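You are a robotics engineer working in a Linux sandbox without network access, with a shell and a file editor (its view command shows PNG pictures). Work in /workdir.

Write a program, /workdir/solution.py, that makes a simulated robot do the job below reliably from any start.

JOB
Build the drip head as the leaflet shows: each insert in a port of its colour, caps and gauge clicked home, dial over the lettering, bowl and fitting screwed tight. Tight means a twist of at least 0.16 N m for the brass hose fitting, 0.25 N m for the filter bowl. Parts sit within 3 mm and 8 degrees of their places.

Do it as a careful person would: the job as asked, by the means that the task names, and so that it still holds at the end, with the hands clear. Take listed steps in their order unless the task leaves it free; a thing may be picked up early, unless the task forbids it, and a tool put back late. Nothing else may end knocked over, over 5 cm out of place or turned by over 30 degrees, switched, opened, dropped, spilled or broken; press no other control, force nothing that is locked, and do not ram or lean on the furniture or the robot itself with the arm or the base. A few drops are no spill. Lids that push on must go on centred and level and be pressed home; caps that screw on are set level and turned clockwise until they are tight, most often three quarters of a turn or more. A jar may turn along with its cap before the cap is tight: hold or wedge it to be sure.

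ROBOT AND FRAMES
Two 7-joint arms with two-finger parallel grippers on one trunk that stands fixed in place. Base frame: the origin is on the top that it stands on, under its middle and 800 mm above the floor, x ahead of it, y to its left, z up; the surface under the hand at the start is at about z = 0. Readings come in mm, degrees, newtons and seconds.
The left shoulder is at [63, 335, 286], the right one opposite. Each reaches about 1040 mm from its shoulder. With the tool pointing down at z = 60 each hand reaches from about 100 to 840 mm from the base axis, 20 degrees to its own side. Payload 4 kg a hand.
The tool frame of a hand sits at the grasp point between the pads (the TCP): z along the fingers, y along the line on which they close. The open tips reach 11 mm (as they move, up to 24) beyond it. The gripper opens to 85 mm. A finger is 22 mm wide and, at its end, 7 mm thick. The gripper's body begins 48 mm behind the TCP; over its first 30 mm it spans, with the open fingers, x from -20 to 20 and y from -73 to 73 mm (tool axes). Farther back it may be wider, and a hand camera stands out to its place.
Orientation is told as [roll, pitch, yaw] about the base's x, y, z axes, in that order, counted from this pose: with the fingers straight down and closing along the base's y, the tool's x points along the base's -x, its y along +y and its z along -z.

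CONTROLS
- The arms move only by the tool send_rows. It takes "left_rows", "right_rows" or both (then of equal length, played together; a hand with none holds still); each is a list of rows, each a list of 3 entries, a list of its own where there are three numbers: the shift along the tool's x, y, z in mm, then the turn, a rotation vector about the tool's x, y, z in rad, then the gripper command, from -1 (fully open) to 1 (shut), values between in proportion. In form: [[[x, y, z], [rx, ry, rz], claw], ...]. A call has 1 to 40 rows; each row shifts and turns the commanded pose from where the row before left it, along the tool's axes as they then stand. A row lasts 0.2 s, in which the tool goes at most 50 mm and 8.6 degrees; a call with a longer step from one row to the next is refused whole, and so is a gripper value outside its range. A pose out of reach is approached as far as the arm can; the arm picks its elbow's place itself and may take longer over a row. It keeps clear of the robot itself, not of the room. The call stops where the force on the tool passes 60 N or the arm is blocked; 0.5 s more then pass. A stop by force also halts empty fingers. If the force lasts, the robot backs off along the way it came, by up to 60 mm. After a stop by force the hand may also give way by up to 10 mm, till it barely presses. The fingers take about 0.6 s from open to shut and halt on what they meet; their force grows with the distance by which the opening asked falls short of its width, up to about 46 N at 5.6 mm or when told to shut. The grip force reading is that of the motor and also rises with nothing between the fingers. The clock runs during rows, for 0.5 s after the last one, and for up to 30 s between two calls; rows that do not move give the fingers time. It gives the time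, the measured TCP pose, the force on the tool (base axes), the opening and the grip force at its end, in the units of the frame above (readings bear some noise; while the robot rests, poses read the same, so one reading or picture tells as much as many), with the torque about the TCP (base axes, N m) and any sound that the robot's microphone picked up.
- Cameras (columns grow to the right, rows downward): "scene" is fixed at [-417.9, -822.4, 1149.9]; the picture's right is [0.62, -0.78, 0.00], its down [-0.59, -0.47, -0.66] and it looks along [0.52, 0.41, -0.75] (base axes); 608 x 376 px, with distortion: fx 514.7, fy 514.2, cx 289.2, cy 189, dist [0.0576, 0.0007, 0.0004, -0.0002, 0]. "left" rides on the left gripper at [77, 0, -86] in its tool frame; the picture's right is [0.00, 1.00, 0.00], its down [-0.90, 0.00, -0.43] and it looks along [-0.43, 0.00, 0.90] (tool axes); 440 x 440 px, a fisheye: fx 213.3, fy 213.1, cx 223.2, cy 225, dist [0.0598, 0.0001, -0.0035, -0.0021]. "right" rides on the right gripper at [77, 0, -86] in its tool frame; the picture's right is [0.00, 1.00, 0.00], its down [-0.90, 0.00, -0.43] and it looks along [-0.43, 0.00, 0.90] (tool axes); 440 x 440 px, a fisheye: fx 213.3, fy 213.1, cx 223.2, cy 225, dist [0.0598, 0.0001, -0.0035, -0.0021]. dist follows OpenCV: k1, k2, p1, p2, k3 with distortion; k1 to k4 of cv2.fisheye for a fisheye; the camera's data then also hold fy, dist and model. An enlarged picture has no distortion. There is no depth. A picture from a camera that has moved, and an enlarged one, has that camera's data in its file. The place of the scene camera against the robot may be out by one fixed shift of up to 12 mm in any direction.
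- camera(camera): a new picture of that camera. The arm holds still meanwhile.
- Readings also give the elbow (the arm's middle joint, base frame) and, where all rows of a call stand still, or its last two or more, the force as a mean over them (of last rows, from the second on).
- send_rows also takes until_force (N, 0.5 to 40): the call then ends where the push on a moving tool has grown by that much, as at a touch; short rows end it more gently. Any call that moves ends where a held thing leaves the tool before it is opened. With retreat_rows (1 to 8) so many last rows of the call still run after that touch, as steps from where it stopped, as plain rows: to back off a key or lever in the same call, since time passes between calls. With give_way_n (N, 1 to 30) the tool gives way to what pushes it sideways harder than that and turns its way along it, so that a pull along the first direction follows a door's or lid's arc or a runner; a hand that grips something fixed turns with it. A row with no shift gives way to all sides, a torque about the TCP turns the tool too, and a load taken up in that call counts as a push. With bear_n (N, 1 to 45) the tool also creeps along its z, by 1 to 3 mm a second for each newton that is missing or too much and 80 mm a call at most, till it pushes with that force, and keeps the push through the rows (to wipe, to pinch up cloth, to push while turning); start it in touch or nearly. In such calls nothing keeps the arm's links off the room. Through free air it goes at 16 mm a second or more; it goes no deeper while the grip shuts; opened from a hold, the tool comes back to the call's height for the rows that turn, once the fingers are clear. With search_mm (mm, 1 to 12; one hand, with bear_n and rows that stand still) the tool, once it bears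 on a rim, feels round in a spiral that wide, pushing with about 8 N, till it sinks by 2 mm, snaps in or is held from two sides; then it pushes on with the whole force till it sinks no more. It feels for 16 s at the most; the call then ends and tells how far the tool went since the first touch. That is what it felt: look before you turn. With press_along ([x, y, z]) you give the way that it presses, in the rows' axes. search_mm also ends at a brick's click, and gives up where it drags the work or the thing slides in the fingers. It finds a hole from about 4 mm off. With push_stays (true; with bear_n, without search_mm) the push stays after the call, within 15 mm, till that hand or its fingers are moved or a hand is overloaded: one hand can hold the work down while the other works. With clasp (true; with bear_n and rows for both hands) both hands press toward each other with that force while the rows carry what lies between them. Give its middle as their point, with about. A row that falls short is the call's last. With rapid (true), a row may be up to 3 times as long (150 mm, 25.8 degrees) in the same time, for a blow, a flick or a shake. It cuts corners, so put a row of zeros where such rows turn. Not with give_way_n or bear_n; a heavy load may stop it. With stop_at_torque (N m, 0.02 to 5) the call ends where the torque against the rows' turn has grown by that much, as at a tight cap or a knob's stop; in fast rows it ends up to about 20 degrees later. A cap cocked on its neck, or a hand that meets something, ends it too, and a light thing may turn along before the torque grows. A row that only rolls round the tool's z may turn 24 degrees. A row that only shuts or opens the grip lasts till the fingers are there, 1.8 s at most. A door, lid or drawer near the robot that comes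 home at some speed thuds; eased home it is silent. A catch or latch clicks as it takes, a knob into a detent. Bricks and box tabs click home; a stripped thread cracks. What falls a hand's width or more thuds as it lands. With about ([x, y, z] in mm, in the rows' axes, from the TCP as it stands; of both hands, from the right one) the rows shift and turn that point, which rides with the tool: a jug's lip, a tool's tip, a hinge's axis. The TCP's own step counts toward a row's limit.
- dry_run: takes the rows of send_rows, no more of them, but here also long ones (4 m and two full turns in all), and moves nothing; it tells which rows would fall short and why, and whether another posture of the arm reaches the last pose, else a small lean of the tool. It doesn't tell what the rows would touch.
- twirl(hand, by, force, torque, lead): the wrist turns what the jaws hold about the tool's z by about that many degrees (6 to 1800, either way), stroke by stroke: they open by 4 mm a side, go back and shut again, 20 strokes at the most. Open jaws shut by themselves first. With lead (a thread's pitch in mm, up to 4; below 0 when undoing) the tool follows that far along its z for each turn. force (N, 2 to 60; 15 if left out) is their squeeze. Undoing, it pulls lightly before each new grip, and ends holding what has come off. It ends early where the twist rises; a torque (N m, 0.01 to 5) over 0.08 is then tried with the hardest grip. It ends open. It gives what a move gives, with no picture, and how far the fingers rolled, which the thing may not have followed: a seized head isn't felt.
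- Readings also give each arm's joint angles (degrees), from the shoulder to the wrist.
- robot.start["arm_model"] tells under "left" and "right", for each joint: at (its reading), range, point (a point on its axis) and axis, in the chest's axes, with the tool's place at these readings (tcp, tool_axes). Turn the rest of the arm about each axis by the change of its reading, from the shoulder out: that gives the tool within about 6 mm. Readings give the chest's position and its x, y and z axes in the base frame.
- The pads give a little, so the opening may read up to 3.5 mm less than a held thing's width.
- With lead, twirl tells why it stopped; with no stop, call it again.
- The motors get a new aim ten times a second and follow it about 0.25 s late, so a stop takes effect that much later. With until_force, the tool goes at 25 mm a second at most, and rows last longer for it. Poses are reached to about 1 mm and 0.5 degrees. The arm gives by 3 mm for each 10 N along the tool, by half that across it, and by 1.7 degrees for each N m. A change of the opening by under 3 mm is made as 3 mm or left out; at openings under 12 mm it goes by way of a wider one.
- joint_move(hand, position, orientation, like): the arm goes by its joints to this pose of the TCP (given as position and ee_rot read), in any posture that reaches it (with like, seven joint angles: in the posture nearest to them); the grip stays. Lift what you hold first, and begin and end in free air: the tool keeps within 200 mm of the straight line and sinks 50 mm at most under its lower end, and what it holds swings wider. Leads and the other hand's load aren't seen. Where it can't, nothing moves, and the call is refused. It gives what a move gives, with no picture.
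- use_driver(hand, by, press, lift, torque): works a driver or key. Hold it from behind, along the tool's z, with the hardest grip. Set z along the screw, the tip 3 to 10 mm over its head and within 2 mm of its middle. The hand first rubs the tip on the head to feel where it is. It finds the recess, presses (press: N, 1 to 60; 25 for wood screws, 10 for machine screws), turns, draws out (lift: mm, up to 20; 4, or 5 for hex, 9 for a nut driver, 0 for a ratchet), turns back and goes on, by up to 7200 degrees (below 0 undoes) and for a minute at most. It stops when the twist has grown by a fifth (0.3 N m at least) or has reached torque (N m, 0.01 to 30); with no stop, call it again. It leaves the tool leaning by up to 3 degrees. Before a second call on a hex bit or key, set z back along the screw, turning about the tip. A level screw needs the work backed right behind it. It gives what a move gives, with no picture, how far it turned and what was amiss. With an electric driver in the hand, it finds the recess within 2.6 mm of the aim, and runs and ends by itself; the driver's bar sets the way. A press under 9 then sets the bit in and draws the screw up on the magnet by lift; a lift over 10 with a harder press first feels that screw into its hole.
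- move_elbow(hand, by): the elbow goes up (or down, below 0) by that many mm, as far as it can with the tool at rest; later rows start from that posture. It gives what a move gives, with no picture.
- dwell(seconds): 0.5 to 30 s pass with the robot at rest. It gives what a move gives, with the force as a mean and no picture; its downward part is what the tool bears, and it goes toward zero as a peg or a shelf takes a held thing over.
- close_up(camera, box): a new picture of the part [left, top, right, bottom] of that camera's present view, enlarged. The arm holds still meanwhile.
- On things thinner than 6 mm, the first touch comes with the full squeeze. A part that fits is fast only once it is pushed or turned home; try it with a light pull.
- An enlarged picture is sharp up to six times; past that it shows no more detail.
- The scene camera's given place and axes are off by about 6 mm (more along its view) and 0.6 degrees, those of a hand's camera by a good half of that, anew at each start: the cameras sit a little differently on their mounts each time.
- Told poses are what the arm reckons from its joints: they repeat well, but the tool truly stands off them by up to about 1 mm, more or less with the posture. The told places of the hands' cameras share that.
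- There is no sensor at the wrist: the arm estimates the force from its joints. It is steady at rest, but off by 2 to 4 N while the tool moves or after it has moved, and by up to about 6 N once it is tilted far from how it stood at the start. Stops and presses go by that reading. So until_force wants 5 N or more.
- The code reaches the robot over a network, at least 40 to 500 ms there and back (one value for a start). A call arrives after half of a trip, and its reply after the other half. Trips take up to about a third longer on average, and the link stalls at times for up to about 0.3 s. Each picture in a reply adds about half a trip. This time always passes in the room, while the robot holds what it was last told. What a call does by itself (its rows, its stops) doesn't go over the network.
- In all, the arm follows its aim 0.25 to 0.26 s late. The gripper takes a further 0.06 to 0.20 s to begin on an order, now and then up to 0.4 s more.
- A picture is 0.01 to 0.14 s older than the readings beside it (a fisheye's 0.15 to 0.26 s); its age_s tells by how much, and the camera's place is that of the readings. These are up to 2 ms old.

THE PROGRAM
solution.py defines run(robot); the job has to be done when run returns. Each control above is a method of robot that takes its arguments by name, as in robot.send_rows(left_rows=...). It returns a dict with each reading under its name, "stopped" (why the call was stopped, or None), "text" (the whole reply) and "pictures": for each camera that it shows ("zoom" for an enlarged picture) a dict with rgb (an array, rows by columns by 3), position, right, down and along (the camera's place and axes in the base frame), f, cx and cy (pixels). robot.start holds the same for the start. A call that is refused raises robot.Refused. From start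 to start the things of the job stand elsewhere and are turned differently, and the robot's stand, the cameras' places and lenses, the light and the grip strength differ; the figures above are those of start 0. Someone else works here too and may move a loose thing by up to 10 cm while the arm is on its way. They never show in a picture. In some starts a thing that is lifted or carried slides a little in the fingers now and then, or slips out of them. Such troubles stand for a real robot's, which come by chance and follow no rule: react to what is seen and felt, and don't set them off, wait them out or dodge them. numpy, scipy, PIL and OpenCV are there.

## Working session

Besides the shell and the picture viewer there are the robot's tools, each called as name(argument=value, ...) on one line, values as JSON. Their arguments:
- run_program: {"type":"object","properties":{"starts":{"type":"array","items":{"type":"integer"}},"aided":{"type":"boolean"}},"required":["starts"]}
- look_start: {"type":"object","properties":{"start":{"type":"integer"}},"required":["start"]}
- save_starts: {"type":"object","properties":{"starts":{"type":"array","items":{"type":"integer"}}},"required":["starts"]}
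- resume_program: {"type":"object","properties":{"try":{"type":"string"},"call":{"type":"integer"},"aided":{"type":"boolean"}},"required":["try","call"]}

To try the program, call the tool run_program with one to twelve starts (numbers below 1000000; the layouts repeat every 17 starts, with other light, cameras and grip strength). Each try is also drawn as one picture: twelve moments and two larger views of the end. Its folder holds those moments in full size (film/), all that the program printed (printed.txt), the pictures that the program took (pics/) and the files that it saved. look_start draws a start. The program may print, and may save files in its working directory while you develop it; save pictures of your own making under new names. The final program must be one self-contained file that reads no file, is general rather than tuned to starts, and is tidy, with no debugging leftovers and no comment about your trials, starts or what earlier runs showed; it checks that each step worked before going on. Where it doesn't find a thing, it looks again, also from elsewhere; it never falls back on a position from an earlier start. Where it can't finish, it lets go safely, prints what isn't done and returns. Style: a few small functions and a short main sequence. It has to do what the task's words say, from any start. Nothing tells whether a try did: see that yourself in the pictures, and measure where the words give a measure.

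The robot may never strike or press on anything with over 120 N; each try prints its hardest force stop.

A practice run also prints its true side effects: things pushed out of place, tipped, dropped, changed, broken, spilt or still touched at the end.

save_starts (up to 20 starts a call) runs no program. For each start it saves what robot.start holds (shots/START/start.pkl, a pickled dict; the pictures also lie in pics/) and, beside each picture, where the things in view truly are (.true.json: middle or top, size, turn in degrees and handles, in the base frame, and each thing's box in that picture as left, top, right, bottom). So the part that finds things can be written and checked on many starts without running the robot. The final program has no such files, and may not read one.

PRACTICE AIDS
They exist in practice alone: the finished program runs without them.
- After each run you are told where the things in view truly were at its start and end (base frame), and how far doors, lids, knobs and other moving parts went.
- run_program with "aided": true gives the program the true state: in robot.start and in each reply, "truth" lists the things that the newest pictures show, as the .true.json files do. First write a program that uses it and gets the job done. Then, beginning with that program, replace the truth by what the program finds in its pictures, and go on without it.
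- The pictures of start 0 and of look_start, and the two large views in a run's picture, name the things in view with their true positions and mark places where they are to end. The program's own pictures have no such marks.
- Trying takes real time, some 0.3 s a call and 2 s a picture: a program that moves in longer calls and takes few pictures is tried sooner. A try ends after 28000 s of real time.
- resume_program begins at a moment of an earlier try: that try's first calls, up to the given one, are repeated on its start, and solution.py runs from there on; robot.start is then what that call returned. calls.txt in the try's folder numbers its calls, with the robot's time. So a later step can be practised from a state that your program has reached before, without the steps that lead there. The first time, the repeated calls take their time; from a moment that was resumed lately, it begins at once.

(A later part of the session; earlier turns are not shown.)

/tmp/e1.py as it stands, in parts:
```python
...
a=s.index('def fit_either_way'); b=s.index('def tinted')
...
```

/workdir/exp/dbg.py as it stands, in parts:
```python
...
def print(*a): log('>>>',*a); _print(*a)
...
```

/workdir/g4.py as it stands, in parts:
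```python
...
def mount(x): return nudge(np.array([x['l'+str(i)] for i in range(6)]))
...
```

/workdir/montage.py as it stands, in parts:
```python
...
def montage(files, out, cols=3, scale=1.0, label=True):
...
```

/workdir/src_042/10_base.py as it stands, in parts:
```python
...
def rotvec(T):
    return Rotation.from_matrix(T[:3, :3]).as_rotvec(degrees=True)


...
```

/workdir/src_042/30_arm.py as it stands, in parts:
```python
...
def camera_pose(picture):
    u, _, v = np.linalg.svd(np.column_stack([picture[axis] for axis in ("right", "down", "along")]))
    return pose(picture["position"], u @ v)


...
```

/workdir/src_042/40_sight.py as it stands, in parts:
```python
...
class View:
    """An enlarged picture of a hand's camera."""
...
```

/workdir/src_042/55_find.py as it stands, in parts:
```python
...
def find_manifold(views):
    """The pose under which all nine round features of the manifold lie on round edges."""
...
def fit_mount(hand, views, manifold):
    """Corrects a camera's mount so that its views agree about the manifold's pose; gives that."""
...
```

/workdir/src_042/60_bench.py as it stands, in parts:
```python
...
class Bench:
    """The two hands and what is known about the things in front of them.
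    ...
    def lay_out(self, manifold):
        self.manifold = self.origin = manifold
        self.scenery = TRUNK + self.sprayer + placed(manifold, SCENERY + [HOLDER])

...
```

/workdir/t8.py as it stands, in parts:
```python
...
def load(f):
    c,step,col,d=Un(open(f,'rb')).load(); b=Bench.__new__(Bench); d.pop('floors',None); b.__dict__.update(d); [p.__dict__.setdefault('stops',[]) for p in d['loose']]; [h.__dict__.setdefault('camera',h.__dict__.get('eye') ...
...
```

run_program(starts=[31,32,33,34,35,36,37,38,43,46])

```text
start 31: the program ran to its end; ended at 2389 s after 1258 calls; force stops 0; side effects: none; picture: runs/042_start31/film.png
truly, at the start (base frame, mm): red flow insert middle [276.0, -340.0, 27.0], turned -27.0 degrees; green flow insert middle [386.0, -255.0, 27.0], turned 23.0 degrees; blue flow insert middle [391.0, -371.0, 27.0], turned 26.0 degrees; blue flow insert middle [129.0, -346.0, 14.0], turned 131.0 degrees; red flow insert middle [346.0, -402.0, 27.0], turned 77.0 degrees; green flow insert middle [387.0, -518.0, 14.0], turned -138.0 degrees; inlet strainer middle [297.0, 140.0, 27.0], turned -65.0 degrees; orange seal middle [298.0, 195.0, 24.0], turned -90.0 degrees; filter screen middle [163.0, 116.0, 25.0], turned -5.0 degrees; barbed cap middle [191.0, 162.0, 27.0], turned 92.0 degrees; barbed cap middle [252.0, -410.0, 27.0], turned -60.0 degrees; barbed cap middle [384.0, -485.0, 24.0], turned -93.0 degrees; barbed cap middle [315.0, -331.0, 27.0], turned 66.0 degrees; barbed cap middle [105.0, -419.0, 14.0], turned 135.0 degrees; barbed cap middle [135.0, -540.0, 14.0], turned 10.0 degrees; brass hose fitting middle [136.0, 270.0, 17.0], turned 156.0 degrees
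truly, at the end (base frame, mm): red flow insert middle [324.0, -157.0, 63.0], turned 31.0 degrees; green flow insert middle [273.0, -257.0, 63.0], turned 115.0 degrees; blue flow insert middle [273.0, -157.0, 63.0], turned 85.0 degrees; blue flow insert middle [324.0, -257.0, 63.0], turned 56.0 degrees; red flow insert middle [274.0, -207.0, 63.0], turned -88.0 degrees; green flow insert middle [323.0, -207.0, 63.0], turned -22.0 degrees; inlet strainer middle [299.0, 37.0, 63.0], turned 24.0 degrees; orange seal middle [299.0, -33.0, 52.0], turned -164.0 degrees; filter screen middle [299.0, -33.0, 92.0], turned -156.0 degrees; barbed cap middle [273.0, -257.0, 73.0], turned 63.0 degrees; barbed cap middle [274.0, -157.0, 73.0], turned 140.0 degrees; barbed cap middle [273.0, -207.0, 73.0], turned -122.0 degrees; barbed cap middle [323.0, -257.0, 73.0], turned -51.0 degrees; barbed cap middle [324.0, -157.0, 73.0], turned -125.0 degrees; barbed cap middle [323.0, -207.0, 73.0], turned 45.0 degrees; brass hose fitting middle [299.0, 37.0, 78.0], turned -100.0 degrees
Trying again: neither hand gets at the blue insert.
Trying again: the right arm was stopped: stopped in row 5 (right hand): the held thing left the tool; the commanded pose is now the measured one.
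Trying again: the right arm was stopped: stopped in row 6 (right hand): the held thing left the tool; the commanded pose is now the measured one.
Trying again: the left arm was stopped: stopped in row 5 (left hand): the held thing left the tool; the commanded pose is now the measured one.

start 32: the program ran to its end; ended at 2094 s after 965 calls; force stops 0; side effects: none; picture: runs/042_start32/film.png
truly, at the start (base frame, mm): red flow insert middle [390.0, -406.0, 27.0], turned 156.0 degrees; green flow insert middle [171.0, -571.0, 14.0], turned -158.0 degrees; blue flow insert middle [360.0, -675.0, 14.0], turned -90.0 degrees; blue flow insert middle [315.0, -588.0, 27.0], turned -8.0 degrees; red flow insert middle [376.0, -447.0, 27.0], turned -5.0 degrees; green flow insert middle [252.0, -559.0, 27.0], turned -71.0 degrees; inlet strainer middle [291.0, 141.0, 14.0], turned 95.0 degrees; orange seal middle [298.0, 45.0, 24.0], turned -90.0 degrees; filter screen middle [220.0, -193.0, 38.0], turned -94.0 degrees; barbed cap middle [115.0, 6.0, 14.0], turned -145.0 degrees; barbed cap middle [360.0, -545.0, 27.0], turned 16.0 degrees; barbed cap middle [241.0, -521.0, 27.0], turned -119.0 degrees; barbed cap middle [354.0, -630.0, 14.0], turned -64.0 degrees; barbed cap middle [307.0, -532.0, 27.0], turned -22.0 degrees; barbed cap middle [132.0, -643.0, 14.0], turned -171.0 degrees; brass hose fitting middle [149.0, 94.0, 17.0], turned -119.0 degrees
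truly, at the end (base frame, mm): red flow insert middle [274.0, -357.0, 63.0], turned -36.0 degrees; blue flow insert middle [274.0, -307.0, 63.0], turned -23.0 degrees; red flow insert middle [324.0, -308.0, 63.0], turned -20.0 degrees; inlet strainer middle [300.0, -114.0, 63.0], turned -86.0 degrees; orange seal middle [300.0, -183.0, 52.0], turned -164.0 degrees; filter screen middle [301.0, -183.0, 92.0], turned 175.0 degrees; barbed cap middle [274.0, -357.0, 73.0], turned -55.0 degrees; barbed cap middle [324.0, -358.0, 73.0], turned 31.0 degrees; barbed cap middle [324.0, -408.0, 73.0], turned 55.0 degrees; barbed cap middle [274.0, -307.0, 73.0], turned -117.0 degrees; barbed cap middle [324.0, -308.0, 73.0], turned 86.0 degrees; barbed cap middle [274.0, -407.0, 73.0], turned -19.0 degrees; brass hose fitting middle [301.0, -113.0, 78.0], turned 31.0 degrees; filter bowl middle [300.0, -183.0, 92.0], turned 74.0 degrees; pressure gauge middle [300.0, -259.0, 84.0], turned -91.0 degrees; small spray bottle middle [270.0, -685.0, 112.0], turned 110.0 degrees
Trying again: the fingers did not close on the cap.

start 33: the program ran to its end; ended at 4840 s after 2297 calls; force stops 0; side effects: drip cap on the floor; picture: runs/042_start33/film.png
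truly, at the start (base frame, mm): red flow insert middle [156.0, -747.0, 14.0], turned 19.0 degrees; green flow insert middle [351.0, -678.0, 27.0], turned -93.0 degrees; blue flow insert middle [332.0, -618.0, 27.0], turned -40.0 degrees; blue flow insert middle [114.0, -626.0, 14.0], turned 68.0 degrees; red flow insert middle [311.0, -689.0, 27.0], turned 168.0 degrees; green flow insert middle [289.0, -582.0, 27.0], turned -161.0 degrees; inlet strainer middle [246.0, 27.0, 14.0], turned -144.0 degrees; orange seal middle [298.0, -55.0, 24.0], turned -90.0 degrees; filter screen middle [201.0, -208.0, 38.0], turned 179.0 degrees; barbed cap middle [296.0, -149.0, 27.0], turned -27.0 degrees; barbed cap middle [205.0, -443.0, 37.0], turned -90.0 degrees; barbed cap middle [268.0, -691.0, 27.0], turned -2.0 degrees; barbed cap middle [156.0, -641.0, 14.0], turned 170.0 degrees; barbed cap middle [374.0, -737.0, 14.0], turned 77.0 degrees; barbed cap middle [390.0, -562.0, 27.0], turned -98.0 degrees; brass hose fitting middle [76.0, -14.0, 17.0], turned 3.0 degrees
truly, at the end (base frame, mm): red flow insert middle [324.0, -407.0, 63.0], turned 147.0 degrees; inlet strainer middle [299.0, -213.0, 63.0], turned -145.0 degrees; orange seal middle [299.0, -283.0, 52.0], turned 30.0 degrees; filter screen middle [299.0, -283.0, 92.0], turned 119.0 degrees; barbed cap middle [323.0, -507.0, 73.0], turned -33.0 degrees; barbed cap middle [274.0, -457.0, 73.0], turned -166.0 degrees; barbed cap middle [274.0, -407.0, 73.0], turned -92.0 degrees; barbed cap middle [273.0, -507.0, 73.0], turned -105.0 degrees; barbed cap middle [324.0, -457.0, 73.0], turned 42.0 degrees; brass hose fitting middle [299.0, -213.0, 78.0], turned -4.0 degrees; filter bowl middle [299.0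, -283.0, 92.0], turned -177.0 degrees; pressure gauge middle [139.0, -139.0, 10.0], turned -129.0 degrees; grow bag rim middle [129.0, 736.0, 193.0]; small spray bottle trigger middle [282.0, -814.0, 180.0], turned to -0.0 degrees (shut 0.0, open 20.0); small spray bottle middle [270.0, -786.0, 112.0], turned 112.0 degrees; open grow bag middle [129.0, 736.0, 77.0], turned -90.0 degrees
truly, parts that move: small spray bottle trigger turns from 0 (shut) to 20 (open) degrees: -0 at the start, -0 to -0 on the way, -0 at the end
Trying again: the right arm was stopped: stopped in row 6 (right hand): the held thing left the tool; the commanded pose is now the measured one.
Trying again: the right arm was stopped: stopped in row 6 (right hand): the held thing left the tool; the commanded pose is now the measured one.
Trying again: the right arm was stopped: stopped in row 3 (right hand): the arm was blocked (forearm on something outside); the commanded pose is now the measured one.
Trying again: the cap is not where it was seen.
Trying again: the cap is not where it was seen.
Trying again: neither hand gets at the cap.
Trying again: the cap is not where it was seen.
Trying again: the cap is not where it was seen.
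Trying again: neither hand gets at the cap.
Trying again: the cap is not where it was seen.
Trying again: the cap is not where it was seen.
Trying again: the cap is not where it was seen.
Trying again: neither hand gets at the cap.
Trying again: the cap is not where it was seen.
Trying again: the cap is not where it was seen.
Trying again: the cap is not where it was seen.
Trying again: the cap is not where it was seen.
Not done: the cap could not be fitted, nor what comes after it.

start 34: the program ran to its end; ended at 2525 s after 1067 calls; force stops 0; side effects: none; picture: runs/042_start34/film.png
truly, at the start (base frame, mm): red flow insert middle [249.0, -427.0, 27.0], turned -33.0 degrees; green flow insert middle [190.0, -524.0, 14.0], turned -43.0 degrees; blue flow insert middle [400.0, -368.0, 27.0], turned 156.0 degrees; blue flow insert middle [288.0, -469.0, 27.0], turned -151.0 degrees; red flow insert middle [213.0, -480.0, 27.0], turned 81.0 degrees; green flow insert middle [379.0, -540.0, 7.0], turned -179.0 degrees; inlet strainer middle [244.0, 93.0, 27.0], turned -161.0 degrees; orange seal middle [298.0, 145.0, 24.0], turned -90.0 degrees; filter screen middle [203.0, -18.0, 38.0], turned -13.0 degrees; barbed cap middle [108.0, -423.0, 14.0], turned 23.0 degrees; barbed cap middle [205.0, -243.0, 37.0], turned -90.0 degrees; barbed cap middle [256.0, -386.0, 27.0], turned -13.0 degrees; barbed cap middle [181.0, -563.0, 14.0], turned 58.0 degrees; barbed cap middle [165.0, -466.0, 15.0], turned -102.0 degrees; barbed cap middle [141.0, -515.0, 14.0], turned 8.0 degrees; brass hose fitting middle [166.0, 206.0, 17.0], turned -72.0 degrees
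truly, at the end (base frame, mm): red flow insert middle [323.0, -207.0, 63.0], turned -125.0 degrees; green flow insert middle [274.0, -307.0, 63.0], turned 21.0 degrees; blue flow insert middle [324.0, -307.0, 63.0], turned -70.0 degrees; blue flow insert middle [274.0, -207.0, 63.0], turned -136.0 degrees; red flow insert middle [274.0, -257.0, 63.0], turned -5.0 degrees; green flow insert middle [324.0, -257.0, 63.0], turned 152.0 degrees; inlet strainer middle [298.0, -13.0, 63.0], turned -40.0 degrees; orange seal middle [299.0, -84.0, 52.0], turned 45.0 degrees; filter screen middle [298.0, -83.0, 92.0], turned 74.0 degrees; barbed cap middle [273.0, -207.0, 73.0], turned 164.0 degrees; barbed cap middle [274.0, -257.0, 73.0], turned 178.0 degrees; barbed cap middle [324.0, -307.0, 73.0], turned -102.0 degrees; barbed cap middle [274.0, -307.0, 73.0], turned 5.0 degrees; barbed cap middle [323.0, -207.0, 73.0], turned 116.0 degrees; barbed cap middle [324.0, -257.0, 73.0], turned 12.0 degrees; brass hose fitting middle [298.0, -13.0, 78.0], turned -180.0 degrees
Trying again: the fingers did not close on the strainer.
Trying again: the green insert is not to be seen in its seat.
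Trying again: the fingers did not close on the cap.

start 35: the program ran to its end; ended at 2275 s after 1083 calls; force stops 0; side effects: none; picture: runs/042_start35/film.png
truly, at the start (base frame, mm): red flow insert middle [381.0, -336.0, 27.0], turned -70.0 degrees; green flow insert middle [169.0, -462.0, 14.0], turned 89.0 degrees; blue flow insert middle [384.0, -243.0, 27.0], turned -1.0 degrees; blue flow insert middle [339.0, -283.0, 27.0], turned 105.0 degrees; red flow insert middle [162.0, -356.0, 14.0], turned 18.0 degrees; green flow insert middle [393.0, -449.0, 14.0], turned 45.0 degrees; inlet strainer middle [194.0, 198.0, 27.0], turned 96.0 degrees; orange seal middle [298.0, 245.0, 24.0], turned -90.0 degrees; filter screen middle [240.0, 193.0, 38.0], turned 25.0 degrees; barbed cap middle [241.0, 264.0, 27.0], turned 17.0 degrees; barbed cap middle [129.0, 146.0, 14.0], turned 30.0 degrees; barbed cap middle [150.0, -414.0, 14.0], turned -37.0 degrees; barbed cap middle [210.0, -360.0, 27.0], turned 43.0 degrees; barbed cap middle [286.0, -323.0, 27.0], turned 86.0 degrees; barbed cap middle [341.0, -339.0, 27.0], turned 99.0 degrees; brass hose fitting middle [214.0, 332.0, 17.0], turned 10.0 degrees
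truly, at the end (base frame, mm): red flow insert middle [381.0, -336.0, 27.0], turned -70.0 degrees; green flow insert middle [169.0, -462.0, 14.0], turned 89.0 degrees; blue flow insert middle [384.0, -243.0, 27.0], turned -1.0 degrees; blue flow insert middle [339.0, -283.0, 27.0], turned 105.0 degrees; red flow insert middle [162.0, -356.0, 14.0], turned 18.0 degrees; green flow insert middle [393.0, -449.0, 14.0], turned 45.0 degrees; inlet strainer middle [139.0, 198.0, 8.0], turned 90.0 degrees; orange seal middle [298.0, 17.0, 52.0], turned -13.0 degrees; filter screen middle [240.0, 193.0, 38.0], turned 25.0 degrees; barbed cap middle [241.0, 262.0, 27.0], turned -73.0 degrees; barbed cap middle [129.0, 146.0, 14.0], turned 30.0 degrees; barbed cap middle [150.0, -414.0, 14.0], turned -37.0 degrees; barbed cap middle [211.0, -362.0, 27.0], turned -48.0 degrees; barbed cap middle [289.0, -323.0, 27.0], turned -3.0 degrees; barbed cap middle [338.0, -337.0, 27.0], turned 10.0 degrees; brass hose fitting middle [214.0, 332.0, 17.0], turned 10.0 degrees
Trying again: the seal's seat is not where it was.
Trying again: the fingers did not close on the seal.
Trying again: the strainer is not where it was seen.
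Trying again: neither hand gets at the strainer.
Trying again: neither hand gets at the strainer.
Trying again: neither hand gets at the strainer.
Trying again: the strainer is not where it was seen.
Trying again: neither hand gets at the strainer.
Trying again: neither hand gets at the strainer.
Trying again: neither hand gets at the strainer.
Trying again: the strainer is not where it was seen.
Trying again: the strainer is not where it was seen.
Trying again: neither hand gets at the strainer.
Trying again: the fingers did not close on the strainer.
Trying again: the strainer is not where it was seen.
Not done: the strainer could not be fitted, nor what comes after it.

start 36: the program ran to its end; ended at 2089 s after 975 calls; force stops 0; side effects: none; picture: runs/042_start36/film.png
truly, at the start (base frame, mm): red flow insert middle [356.0, -737.0, 14.0], turned -43.0 degrees; green flow insert middle [271.0, -565.0, 27.0], turned 117.0 degrees; blue flow insert middle [210.0, -674.0, 27.0], turned -128.0 degrees; blue flow insert middle [176.0, -671.0, 14.0], turned -89.0 degrees; red flow insert middle [321.0, -566.0, 27.0], turned -88.0 degrees; green flow insert middle [395.0, -608.0, 27.0], turned 40.0 degrees; inlet strainer middle [257.0, 43.0, 14.0], turned 179.0 degrees; orange seal middle [298.0, -55.0, 24.0], turned -90.0 degrees; filter screen middle [217.0, -237.0, 38.0], turned 4.0 degrees; barbed cap middle [278.0, -634.0, 27.0], turned 32.0 degrees; barbed cap middle [152.0, -708.0, 14.0], turned 12.0 degrees; barbed cap middle [234.0, -576.0, 27.0], turned 29.0 degrees; barbed cap middle [115.0, -660.0, 14.0], turned -84.0 degrees; barbed cap middle [223.0, -331.0, 27.0], turned -9.0 degrees; barbed cap middle [188.0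, -755.0, 14.0], turned 107.0 degrees; brass hose fitting middle [205.0, -20.0, 30.0], turned 51.0 degrees
truly, at the end (base frame, mm): red flow insert middle [274.0, -458.0, 63.0], turned 168.0 degrees; green flow insert middle [324.0, -458.0, 63.0], turned -57.0 degrees; blue flow insert middle [273.0, -408.0, 63.0], turned 80.0 degrees; blue flow insert middle [323.0, -507.0, 63.0], turned -148.0 degrees; red flow insert middle [323.0, -408.0, 63.0], turned 123.0 degrees; green flow insert middle [274.0, -507.0, 63.0], turned -40.0 degrees; inlet strainer middle [298.0, -214.0, 63.0], turned 32.0 degrees; orange seal middle [298.0, -284.0, 52.0], turned 16.0 degrees; filter screen middle [298.0, -284.0, 92.0], turned -56.0 degrees; barbed cap middle [273.0, -458.0, 73.0], turned -130.0 degrees; barbed cap middle [323.0, -508.0, 73.0], turned -59.0 degrees; barbed cap middle [323.0, -458.0, 73.0], turned -81.0 degrees; barbed cap middle [273.0, -508.0, 73.0], turned -136.0 degrees; barbed cap middle [323.0, -408.0, 73.0], turned 35.0 degrees; barbed cap middle [273.0, -408.0, 73.0], turned -131.0 degrees; brass hose fitting middle [298.0, -214.0, 78.0], turned 122.0 degrees

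start 37: the program ran to its end; ended at 2765 s after 1513 calls; force stops 0; side effects: none; picture: runs/042_start37/film.png
truly, at the start (base frame, mm): red flow insert middle [365.0, -389.0, 27.0], turned -118.0 degrees; green flow insert middle [283.0, -378.0, 27.0], turned 28.0 degrees; blue flow insert middle [332.0, -402.0, 27.0], turned 69.0 degrees; blue flow insert middle [131.0, -394.0, 14.0], turned 2.0 degrees; red flow insert middle [381.0, -444.0, 27.0], turned -59.0 degrees; green flow insert middle [385.0, -521.0, 14.0], turned 133.0 degrees; inlet strainer middle [125.0, 24.0, 14.0], turned -50.0 degrees; orange seal middle [298.0, 145.0, 24.0], turned -90.0 degrees; filter screen middle [205.0, 94.0, 38.0], turned -46.0 degrees; barbed cap middle [229.0, -372.0, 27.0], turned 14.0 degrees; barbed cap middle [205.0, -243.0, 37.0], turned -90.0 degrees; barbed cap middle [283.0, -417.0, 27.0], turned 179.0 degrees; barbed cap middle [178.0, -564.0, 14.0], turned 152.0 degrees; barbed cap middle [128.0, -457.0, 14.0], turned 33.0 degrees; barbed cap middle [261.0, -483.0, 27.0], turned -114.0 degrees; brass hose fitting middle [246.0, 232.0, 17.0], turned 22.0 degrees
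truly, at the end (base frame, mm): red flow insert middle [365.0, -389.0, 27.0], turned -118.0 degrees; green flow insert middle [283.0, -378.0, 27.0], turned 28.0 degrees; blue flow insert middle [332.0, -402.0, 27.0], turned 69.0 degrees; blue flow insert middle [131.0, -394.0, 14.0], turned 2.0 degrees; red flow insert middle [381.0, -444.0, 27.0], turned -59.0 degrees; green flow insert middle [385.0, -521.0, 14.0], turned 133.0 degrees; inlet strainer middle [298.0, -13.0, 63.0], turned -140.0 degrees; orange seal middle [298.0, -83.0, 52.0], turned 119.0 degrees; filter screen middle [205.0, 94.0, 38.0], turned -46.0 degrees; barbed cap middle [230.0, -374.0, 27.0], turned -79.0 degrees; barbed cap middle [205.0, -243.0, 37.0], turned -90.0 degrees; barbed cap middle [283.0, -420.0, 27.0], turned -88.0 degrees; barbed cap middle [178.0, -564.0, 14.0], turned 152.0 degrees; barbed cap middle [128.0, -457.0, 14.0], turned 33.0 degrees; barbed cap middle [262.0, -485.0, 27.0], turned -54.0 degrees; brass hose fitting middle [298.0, -13.0, 84.0], turned -51.0 degrees
Trying again: the strainer is not where it was seen.
Trying again: the fitting's seat is not where it was.
Trying again: the fitting is not where it was seen.
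Trying again: the fitting is not where it was seen.
Trying again: no loose fitting is to be seen.
Trying again: the fitting is not where it was seen.
Trying again: the fitting is not where it was seen.
Trying again: the fitting is not where it was seen.
Trying again: no loose fitting is to be seen.
Trying again: the fitting is not where it was seen.
Trying again: neither hand gets at the fitting.
Trying again: the fitting is not where it was seen.
Trying again: the fitting is not where it was seen.
Trying again: the fitting is not where it was seen.
Not done: the fitting could not be fitted, nor what comes after it.

start 38: the program ran to its end; ended at 3969 s after 1739 calls; force stops 0; side effects: watering can was pushed out of place; picture: runs/042_start38/film.png
truly, at the start (base frame, mm): red flow insert middle [278.0, -411.0, 27.0], turned -23.0 degrees; green flow insert middle [397.0, -422.0, 27.0], turned 6.0 degrees; blue flow insert middle [350.0, -575.0, 14.0], turned 114.0 degrees; blue flow insert middle [200.0, -463.0, 27.0], turned 109.0 degrees; red flow insert middle [193.0, -562.0, 14.0], turned 104.0 degrees; green flow insert middle [312.0, -405.0, 27.0], turned 66.0 degrees; inlet strainer middle [137.0, 24.0, 14.0], turned 117.0 degrees; orange seal middle [298.0, 145.0, 24.0], turned -90.0 degrees; filter screen middle [211.0, 56.0, 38.0], turned -10.0 degrees; barbed cap middle [138.0, 83.0, 14.0], turned -139.0 degrees; barbed cap middle [388.0, -323.0, 27.0], turned 49.0 degrees; barbed cap middle [145.0, -552.0, 14.0], turned -86.0 degrees; barbed cap middle [312.0, -453.0, 27.0], turned -52.0 degrees; barbed cap middle [367.0, -535.0, 14.0], turned 7.0 degrees; barbed cap middle [114.0, -400.0, 14.0], turned -3.0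 degrees; brass hose fitting middle [192.0, 292.0, 17.0], turned -100.0 degrees
truly, at the end (base frame, mm): red flow insert middle [266.0, -257.0, 63.0], turned 34.0 degrees; green flow insert middle [264.0, -306.0, 63.0], turned 169.0 degrees; blue flow insert middle [314.0, -308.0, 63.0], turned 38.0 degrees; blue flow insert middle [267.0, -206.0, 63.0], turned 122.0 degrees; red flow insert middle [317.0, -208.0, 63.0], turned -90.0 degrees; green flow insert middle [316.0, -258.0, 63.0], turned 109.0 degrees; inlet strainer middle [299.0, -14.0, 63.0], turned 163.0 degrees; orange seal middle [297.0, -84.0, 52.0], turned 69.0 degrees; filter screen middle [296.0, -84.0, 92.0], turned 124.0 degrees; barbed cap middle [265.0, -257.0, 73.0], turned 24.0 degrees; barbed cap middle [317.0, -208.0, 73.0], turned 115.0 degrees; barbed cap middle [314.0, -308.0, 73.0], turned -62.0 degrees; barbed cap middle [267.0, -207.0, 73.0], turned 130.0 degrees; barbed cap middle [264.0, -307.0, 73.0], turned -90.0 degrees; barbed cap middle [315.0, -258.0, 73.0], turned 60.0 degrees; brass hose fitting middle [299.0, -14.0, 78.0], turned -110.0 degrees
Trying again: the fingers did not close on the strainer.
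Trying again: the fitting is not to be seen in its seat.
Trying again: no loose fitting is to be seen.
Trying again: no loose fitting is to be seen.
Trying again: no loose fitting is to be seen.
Trying again: no loose fitting is to be seen.
Trying again: no loose fitting is to be seen.
Trying again: no loose fitting is to be seen.
Trying again: no loose fitting is to be seen.
Trying again: no loose fitting is to be seen.
Trying again: the fingers did not close on the cap.
Trying again: neither hand gets at the cap.

start 43: the program ran to its end; ended at 2199 s after 1042 calls; force stops 0; side effects: none; picture: runs/042_start43/film.png
truly, at the start (base frame, mm): red flow insert middle [177.0, -331.0, 14.0], turned 179.0 degrees; green flow insert middle [209.0, -111.0, 27.0], turned 97.0 degrees; blue flow insert middle [372.0, -146.0, 27.0], turned 158.0 degrees; blue flow insert middle [287.0, -227.0, 27.0], turned 122.0 degrees; red flow insert middle [259.0, -327.0, 7.0], turned 96.0 degrees; green flow insert middle [227.0, -42.0, 27.0], turned 107.0 degrees; inlet strainer middle [240.0, 383.0, 27.0], turned 175.0 degrees; orange seal middle [298.0, 345.0, 24.0], turned -90.0 degrees; filter screen middle [280.0, 283.0, 38.0], turned 11.0 degrees; barbed cap middle [288.0, -169.0, 27.0], turned 39.0 degrees; barbed cap middle [203.0, 128.0, 27.0], turned -43.0 degrees; barbed cap middle [106.0, 215.0, 14.0], turned 149.0 degrees; barbed cap middle [148.0, -289.0, 14.0], turned -109.0 degrees; barbed cap middle [476.0, -364.0, 14.0], turned -23.0 degrees; barbed cap middle [173.0, -236.0, 15.0], turned -116.0 degrees; brass hose fitting middle [238.0, 443.0, 17.0], turned 35.0 degrees
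truly, at the end (base frame, mm): red flow insert middle [274.0, -57.0, 63.0], turned -92.0 degrees; green flow insert middle [274.0, -106.0, 63.0], turned -24.0 degrees; blue flow insert middle [324.0, -107.0, 63.0], turned 171.0 degrees; blue flow insert middle [274.0, -6.0, 63.0], turned -43.0 degrees; red flow insert middle [324.0, -6.0, 63.0], turned -75.0 degrees; green flow insert middle [324.0, -56.0, 63.0], turned -122.0 degrees; inlet strainer middle [299.0, 188.0, 63.0], turned 162.0 degrees; orange seal middle [300.0, 118.0, 52.0], turned 162.0 degrees; filter screen middle [299.0, 117.0, 92.0], turned -6.0 degrees; barbed cap middle [324.0, -107.0, 73.0], turned 61.0 degrees; barbed cap middle [274.0, -6.0, 73.0], turned 153.0 degrees; barbed cap middle [274.0, -106.0, 73.0], turned -138.0 degrees; barbed cap middle [324.0, -57.0, 73.0], turned 167.0 degrees; barbed cap middle [274.0, -56.0, 73.0], turned -106.0 degrees; barbed cap middle [324.0, -7.0, 73.0], turned -34.0 degrees; brass hose fitting middle [300.0, 188.0, 78.0], turned 18.0 degrees
Trying again: the fingers did not close on the seal.
Trying again: the fingers did not close on the strainer.

start 46: the program ran to its end; ended at 1653 s after 833 calls; force stops 0; side effects: none; picture: runs/042_start46/film.png
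truly, at the start (base frame, mm): red flow insert middle [246.0, -555.0, 27.0], turned -147.0 degrees; green flow insert middle [135.0, -495.0, 14.0], turned 127.0 degrees; blue flow insert middle [402.0, -449.0, 27.0], turned -20.0 degrees; blue flow insert middle [253.0, -459.0, 27.0], turned 101.0 degrees; red flow insert middle [252.0, -598.0, 27.0], turned -163.0 degrees; green flow insert middle [283.0, -489.0, 27.0], turned -172.0 degrees; inlet strainer middle [210.0, -163.0, 27.0], turned -46.0 degrees; orange seal middle [298.0, 45.0, 24.0], turned -90.0 degrees; filter screen middle [160.0, -31.0, 25.0], turned -153.0 degrees; barbed cap middle [153.0, -608.0, 14.0], turned -170.0 degrees; barbed cap middle [205.0, -343.0, 37.0], turned -90.0 degrees; barbed cap middle [198.0, -530.0, 27.0], turned -61.0 degrees; barbed cap middle [343.0, -563.0, 27.0], turned -120.0 degrees; barbed cap middle [444.0, -666.0, 14.0], turned 132.0 degrees; barbed cap middle [296.0, -640.0, 14.0], turned 53.0 degrees; brass hose fitting middle [132.0, 78.0, 17.0], turned 130.0 degrees
truly, at the end (base frame, mm): red flow insert middle [324.0, -308.0, 63.0], turned -58.0 degrees; green flow insert middle [274.0, -408.0, 63.0], turned 98.0 degrees; blue flow insert middle [274.0, -308.0, 63.0], turned 145.0 degrees; blue flow insert middle [324.0, -408.0, 63.0], turned 160.0 degrees; red flow insert middle [274.0, -358.0, 63.0], turned 167.0 degrees; green flow insert middle [324.0, -358.0, 63.0], turned 36.0 degrees; inlet strainer middle [299.0, -114.0, 63.0], turned -136.0 degrees; orange seal middle [299.0, -184.0, 52.0], turned -32.0 degrees; filter screen middle [299.0, -183.0, 92.0], turned 162.0 degrees; barbed cap middle [274.0, -308.0, 73.0], turned 4.0 degrees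; barbed cap middle [324.0, -408.0, 73.0], turned -105.0 degrees; barbed cap middle [274.0, -358.0, 73.0], turned -103.0 degrees; barbed cap middle [324.0, -358.0, 73.0], turned 45.0 degrees; barbed cap middle [274.0, -408.0, 73.0], turned -49.0 degrees; barbed cap middle [324.0, -308.0, 73.0], turned -107.0 degrees; brass hose fitting middle [299.0, -114.0, 78.0], turned -177.0 degrees
```

```bash
cd /workdir && ls runs/042_start35 runs/042_start35/film | head -40; ls runs/042_start35/pics | head -5; ls runs/042_start35/pics | wc -l; sed -n 100,104p runs/042_start35/calls.txt; cat runs/042_start35/pics/$(ls runs/042_start35/pics | grep zoom.json | head -1) | head -c 600; cat sh.py montage.py
```

```text
runs/042_start35:
calls.txt
film
film.png
pics
printed.txt
solution.py

runs/042_start35/film:
00_0s.png
01_52s.png
02_109s.png
03_195s.png
04_335s.png
05_532s.png
06_749s.png
07_983s.png
08_1233s.png
09_1520s.png
10_1867s.png
11_2275s.png
000_left.json
000_left.png
000_right.json
000_right.png
000_scene.json
648
100 196.5 s dry_run
101 199.9 s send_rows
102 200.2 s dry_run
103 206.5 s send_rows
104 206.8 s close_up
{"position": [251.3, 0.6, 415.5], "right": [-1.0, -0.0, 0.002], "down": [0.0008, 0.9031, 0.4294], "along": [-0.0019, 0.4294, -0.9031], "f": 510.2, "cx": 97.9, "cy": 510.1, "age_s": 0.21}import sys,glob
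from montage import montage
d=glob.glob(f'/workdir/runs/{sys.argv[1]}*')[0]
fs=[f'{d}/d{int(n):03d}.jpg' for n in sys.argv[2:]]
montage(fs,'/workdir/v/a.png',min(3,len(fs)) if len(fs)!=4 else 2,1.0,False)
import sys, cv2, numpy as np
def montage(files, out, cols=3, scale=1.0, label=True):
    ims=[]
    for f in files:
        im=cv2.imread(f) if isinstance(f,str) else f
        im=cv2.resize(im,None,fx=scale,fy=scale,interpolation=cv2.INTER_CUBIC if scale>1 else cv2.INTER_AREA)
        if label and isinstance(f,str): cv2.putText(im,'/'.join(f.split('/')[-3:]),(3,12),0,0.4,(0,255,255),1)
        ims.append(im)
    h=max(i.shape[0] for i in ims); w=max(i.shape[1] for i in ims)
    rows=(len(ims)+cols-1)//cols
    M=np.zeros((rows*h,cols*w,3),np.uint8)
    for k,i in enumerate(ims):
        M[k//cols*h:k//cols*h+i.shape[0],k%cols*w:k%cols*w+i.shape[1]]=i
    cv2.imwrite(out,M)
if __name__=='__main__':
    montage(sys.argv[4:],sys.argv[1],int(sys.argv[2]),float(sys.argv[3]))
```

View /workdir/runs/042_start35/film.png

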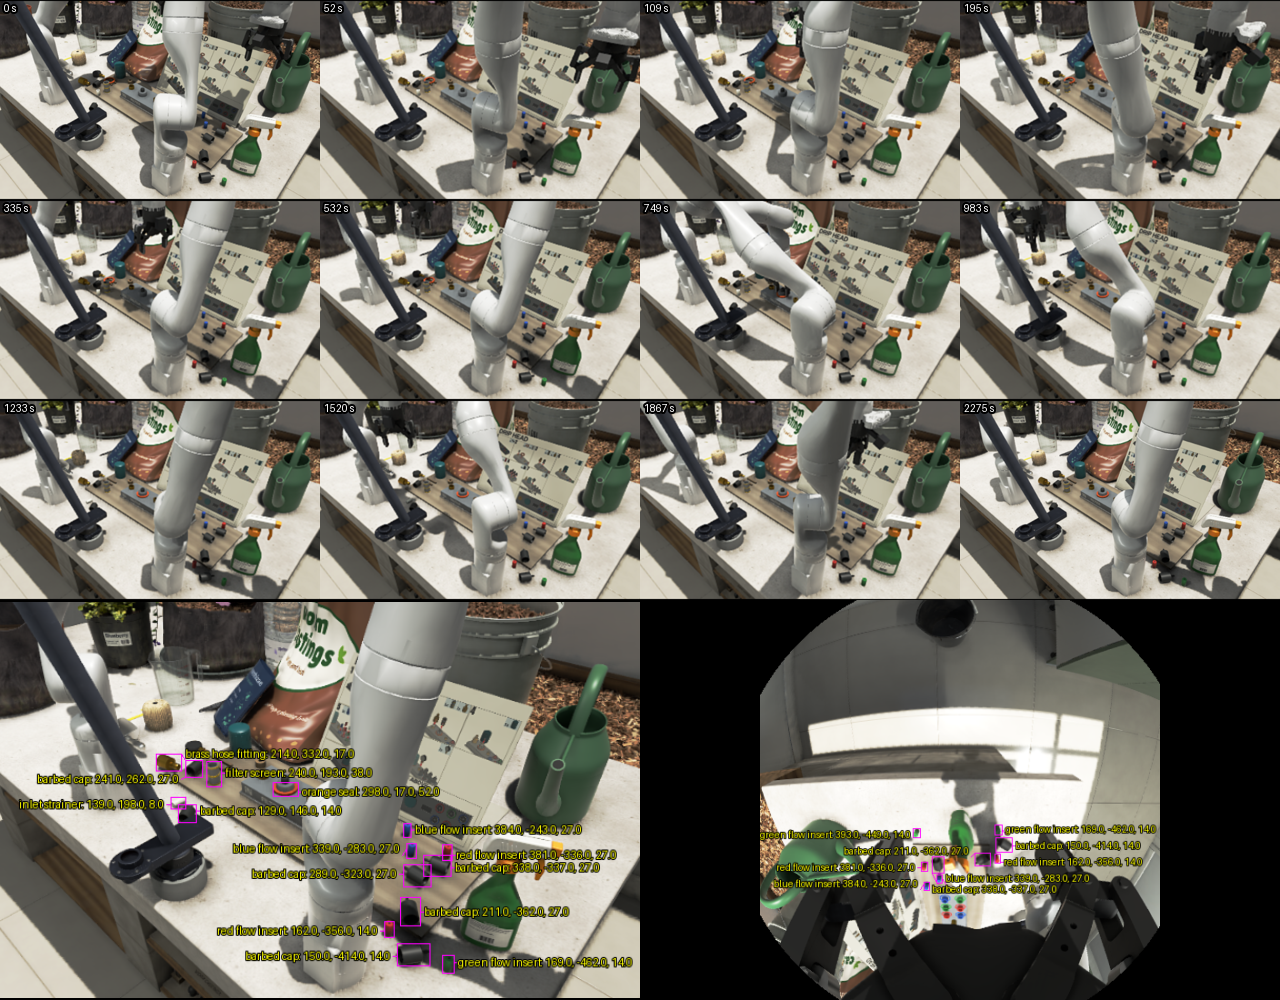

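```bash
cd /workdir && cat > zs.py <<'EOF'
import sys,glob,json,cv2,numpy as np
from montage import montage
def zl(run):
    fs=sorted(glob.glob(f'runs/{run}/pics/*_zoom.png'),key=lambda f:int(f.split('/')[-1][:-9]))
    cs=[l.split() for l in open(f'runs/{run}/calls.txt') if 'close_up' in l]
    return fs,cs
if __name__=='__main__':
    run=sys.argv[1]; fs,cs=zl(run)
    if len(sys.argv)>2 and sys.argv[2]=='l':
        for k in range(int(sys.argv[3]),min(int(sys.argv[4]),len(fs))):
            j=json.load(open(fs[k][:-4]+'.json')); print(k,cs[k][0],cs[k][1],np.round(j['position']).astype(int),round(j['f']),end=' | ' if k%3!=2 else '\n')
    else:
        ks=[k for a in sys.argv[3:] for k in (range(*map(int,a.split(':'))) if ':' in a else [int(a)])]; ims=[]
        for k in ks:
            im=cv2.imread(fs[k]); cv2.putText(im,f'{k} c{cs[k][0]}',(3,24),0,0.9,(0,0,255),2); ims.append(im)
        sc=float(sys.argv[2]); montage(ims,'v/a.png',int(1400/440/sc),sc)
EOF
python3 zs.py 042_start35 0.45 42:70
```

```text
(no output)
```

View /workdir/v/a.png

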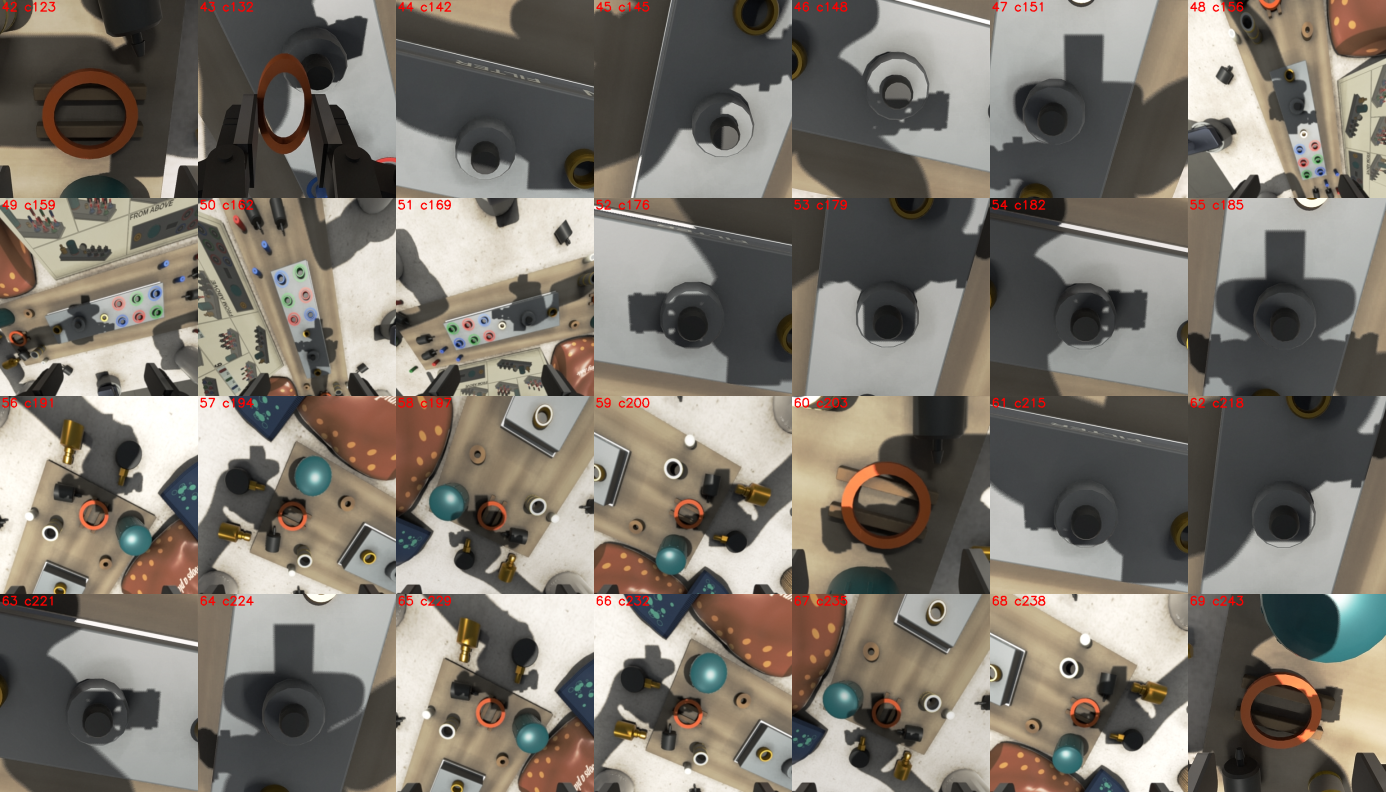

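save_starts(starts=[31,32,33,34,35,36,37,38,43,46])

```text
shots/31: start.pkl, pics/000_scene.true.json, pics/000_right.true.json, pics/000_left.true.json
shots/32: start.pkl, pics/000_scene.true.json, pics/000_right.true.json, pics/000_left.true.json
shots/33: start.pkl, pics/000_scene.true.json, pics/000_right.true.json, pics/000_left.true.json
shots/34: start.pkl, pics/000_scene.true.json, pics/000_right.true.json, pics/000_left.true.json
shots/35: start.pkl, pics/000_scene.true.json, pics/000_right.true.json, pics/000_left.true.json
shots/36: start.pkl, pics/000_scene.true.json, pics/000_right.true.json, pics/000_left.true.json
shots/37: start.pkl, pics/000_scene.true.json, pics/000_right.true.json, pics/000_left.true.json
shots/38: start.pkl, pics/000_scene.true.json, pics/000_right.true.json, pics/000_left.true.json
shots/43: start.pkl, pics/000_scene.true.json, pics/000_right.true.json, pics/000_left.true.json
shots/46: start.pkl, pics/000_scene.true.json, pics/000_right.true.json, pics/000_left.true.json
```

```bash
cd /workdir && cat > rp.py <<'EOF'
from zv import *
from zs import zl
np.set_printoptions(suppress=True,precision=1,linewidth=200)
SY=[145,245,-55,145,145,45,-55,345,45,345,-55,295,45,145,195,45,-55]
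class R: pass
def bench_of(s):
    r=R(); r.start=pickle.load(open(f'shots/{s}/start.pkl','rb')); return Bench(r)
def pic(run,k):
    f=zl(run)[0][k][:-4]; p=json.load(open(f+'.json')); p['rgb']=cv2.imread(f+'.png')[:,:,::-1].copy(); return p
def vw(run,k,h,opening=85):
    p=pic(run,k); h.pose=camera_pose(p)@inv(h.camera); h.reply=dict(h.reply); h.reply[h.side+'_opening']=opening; return View(p,h)
def early(run,verbose=True):
    s=int(run.split('start')[1]); b=bench_of(s); L,Rr=b.hands; true=np.array([298.5,SY[s%17]-304.5,0])
    vs=[vw(run,k,Rr) for k in range(6)]; M=find_manifold(vs); b.lay_out(M)
    out=[f'{s} first {(M[:3,3]-true)[:2]} {rotvec(M)[2]:.1f}']
    fits=[]
    for h,ks in ((Rr,range(10,16)),(L,range(16,22))):
        T=fit_mount(h,[vw(run,k,h) for k in ks],M); fits.append(T)
        out.append(f'{h.side} {(T[:3,3]-true)[:2]} {rotvec(T)[2]:.2f} mount {h.mount[:3,3]} {rotvec(h.mount).round(2)}')
    if verbose: print(' | '.join(out),flush=True)
    b.lay_out(fits[0]); return b
def survey(run,b):
    ys=b.origin[1,3]+np.arange(-450,451,100); n=(ys<=0).sum()*2
    return [vw(run,22+k,b.hands[k<n]) for k in range(20)]
if __name__=='__main__':
    for s in sys.argv[1:]: early(f'042_start{s}')
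EOF
(python3 rp.py 31 32 33 34 35 > /tmp/a.txt 2>&1 & python3 rp.py 36 37 38 43 46 > /tmp/b.txt 2>&1; wait); cat /tmp/a.txt /tmp/b.txt
```

```text
31 first [4.  4.5] 0.0 | right [-0.7  0.5] 0.02 mount [ 3.2 -3.4 -1. ] [-0.1 -0.   0.1] | left [-0.5 -0.1] 0.33 mount [ 2.   0.7 -4.3] [ 0.1 -0.  -0.1]
32 first [1.5 2. ] 0.0 | right [-0.7  0.5] 0.05 mount [ 1.3 -0.  -5.4] [-0.3  0.2  0.1] | left [ 0.3 -0. ] -0.70 mount [3.7 1.9 7.3] [-0.3 -0.6  0.5]
33 first [-1.  2.] 0.0 | right [-0.2  0.4] 0.00 mount [-0.2 -2.6  0.5] [-0.2 -0.  -0.2] | left [ 1.1 -0.9] 0.18 mount [-5.4 -1.4  1.8] [-0.4  0.1 -0.2]
34 first [-3.5 -0.5] 0.0 | right [-0.  1.] -0.09 mount [-1.8  0.5 -0.2] [-0.1 -0.1  0.1] | left [2.6 0.2] -1.53 mount [ 0.7 -4.  -0.2] [-0.  -0.5  1.3]
35 first [-6.  -5.5] 0.0 | right [-10.5   1. ] 8.64 mount [-16.4   3.7   3.1] [-0.2  3.8 -7.7] | left [-0.3 -0.6] -0.06 mount [1.8 3.6 5.1] [0.4 0.2 0.1]
36 first [1.5 2. ] 0.0 | right [0.1 0.1] -0.11 mount [-1.6 -2.1 -2.5] [-0.1  0.4  0.2] | left [-1.4  0.2] -0.16 mount [ 3.4 -3.7 -4. ] [ 0.1 -0.1 -0.1]
37 first [ 1.5 -3. ] 0.0 | right [-0.6 -0.6] -0.68 mount [3.6 2.1 4.5] [0.1 0.  0.3] | left [-2.3 -0.4] 1.13 mount [-4.9  0.9 -4.7] [ 0.1  0.1 -1. ]
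38 first [1.5 4.5] 0.0 | right [-0.4  0.2] 0.17 mount [-2.3 -1.4 -4.4] [-0.   0.5  0.1] | left [-1.5 -0.1] 0.37 mount [ 2.3  4.  11.7] [-0.1  0.3 -0.3]
43 first [-1.  -5.5] 0.0 | right [-0.9 -0.5] 0.20 mount [-0.8  1.1  6.4] [-0.2  0.   0.1] | left [-0.1  0.2] -0.05 mount [-1.8  0.6 -1.9] [ 0.1 -0.   0.1]
46 first [ 1.5 -0.5] 0.0 | right [ 0.9 -0. ] -0.26 mount [ 1.5  1.3 -3.8] [-0.1 -0.2  0. ] | left [ 0.1 -0.9] -0.21 mount [ 2.1 -1.8 -3.4] [ 0.  -0.   0.5]
```

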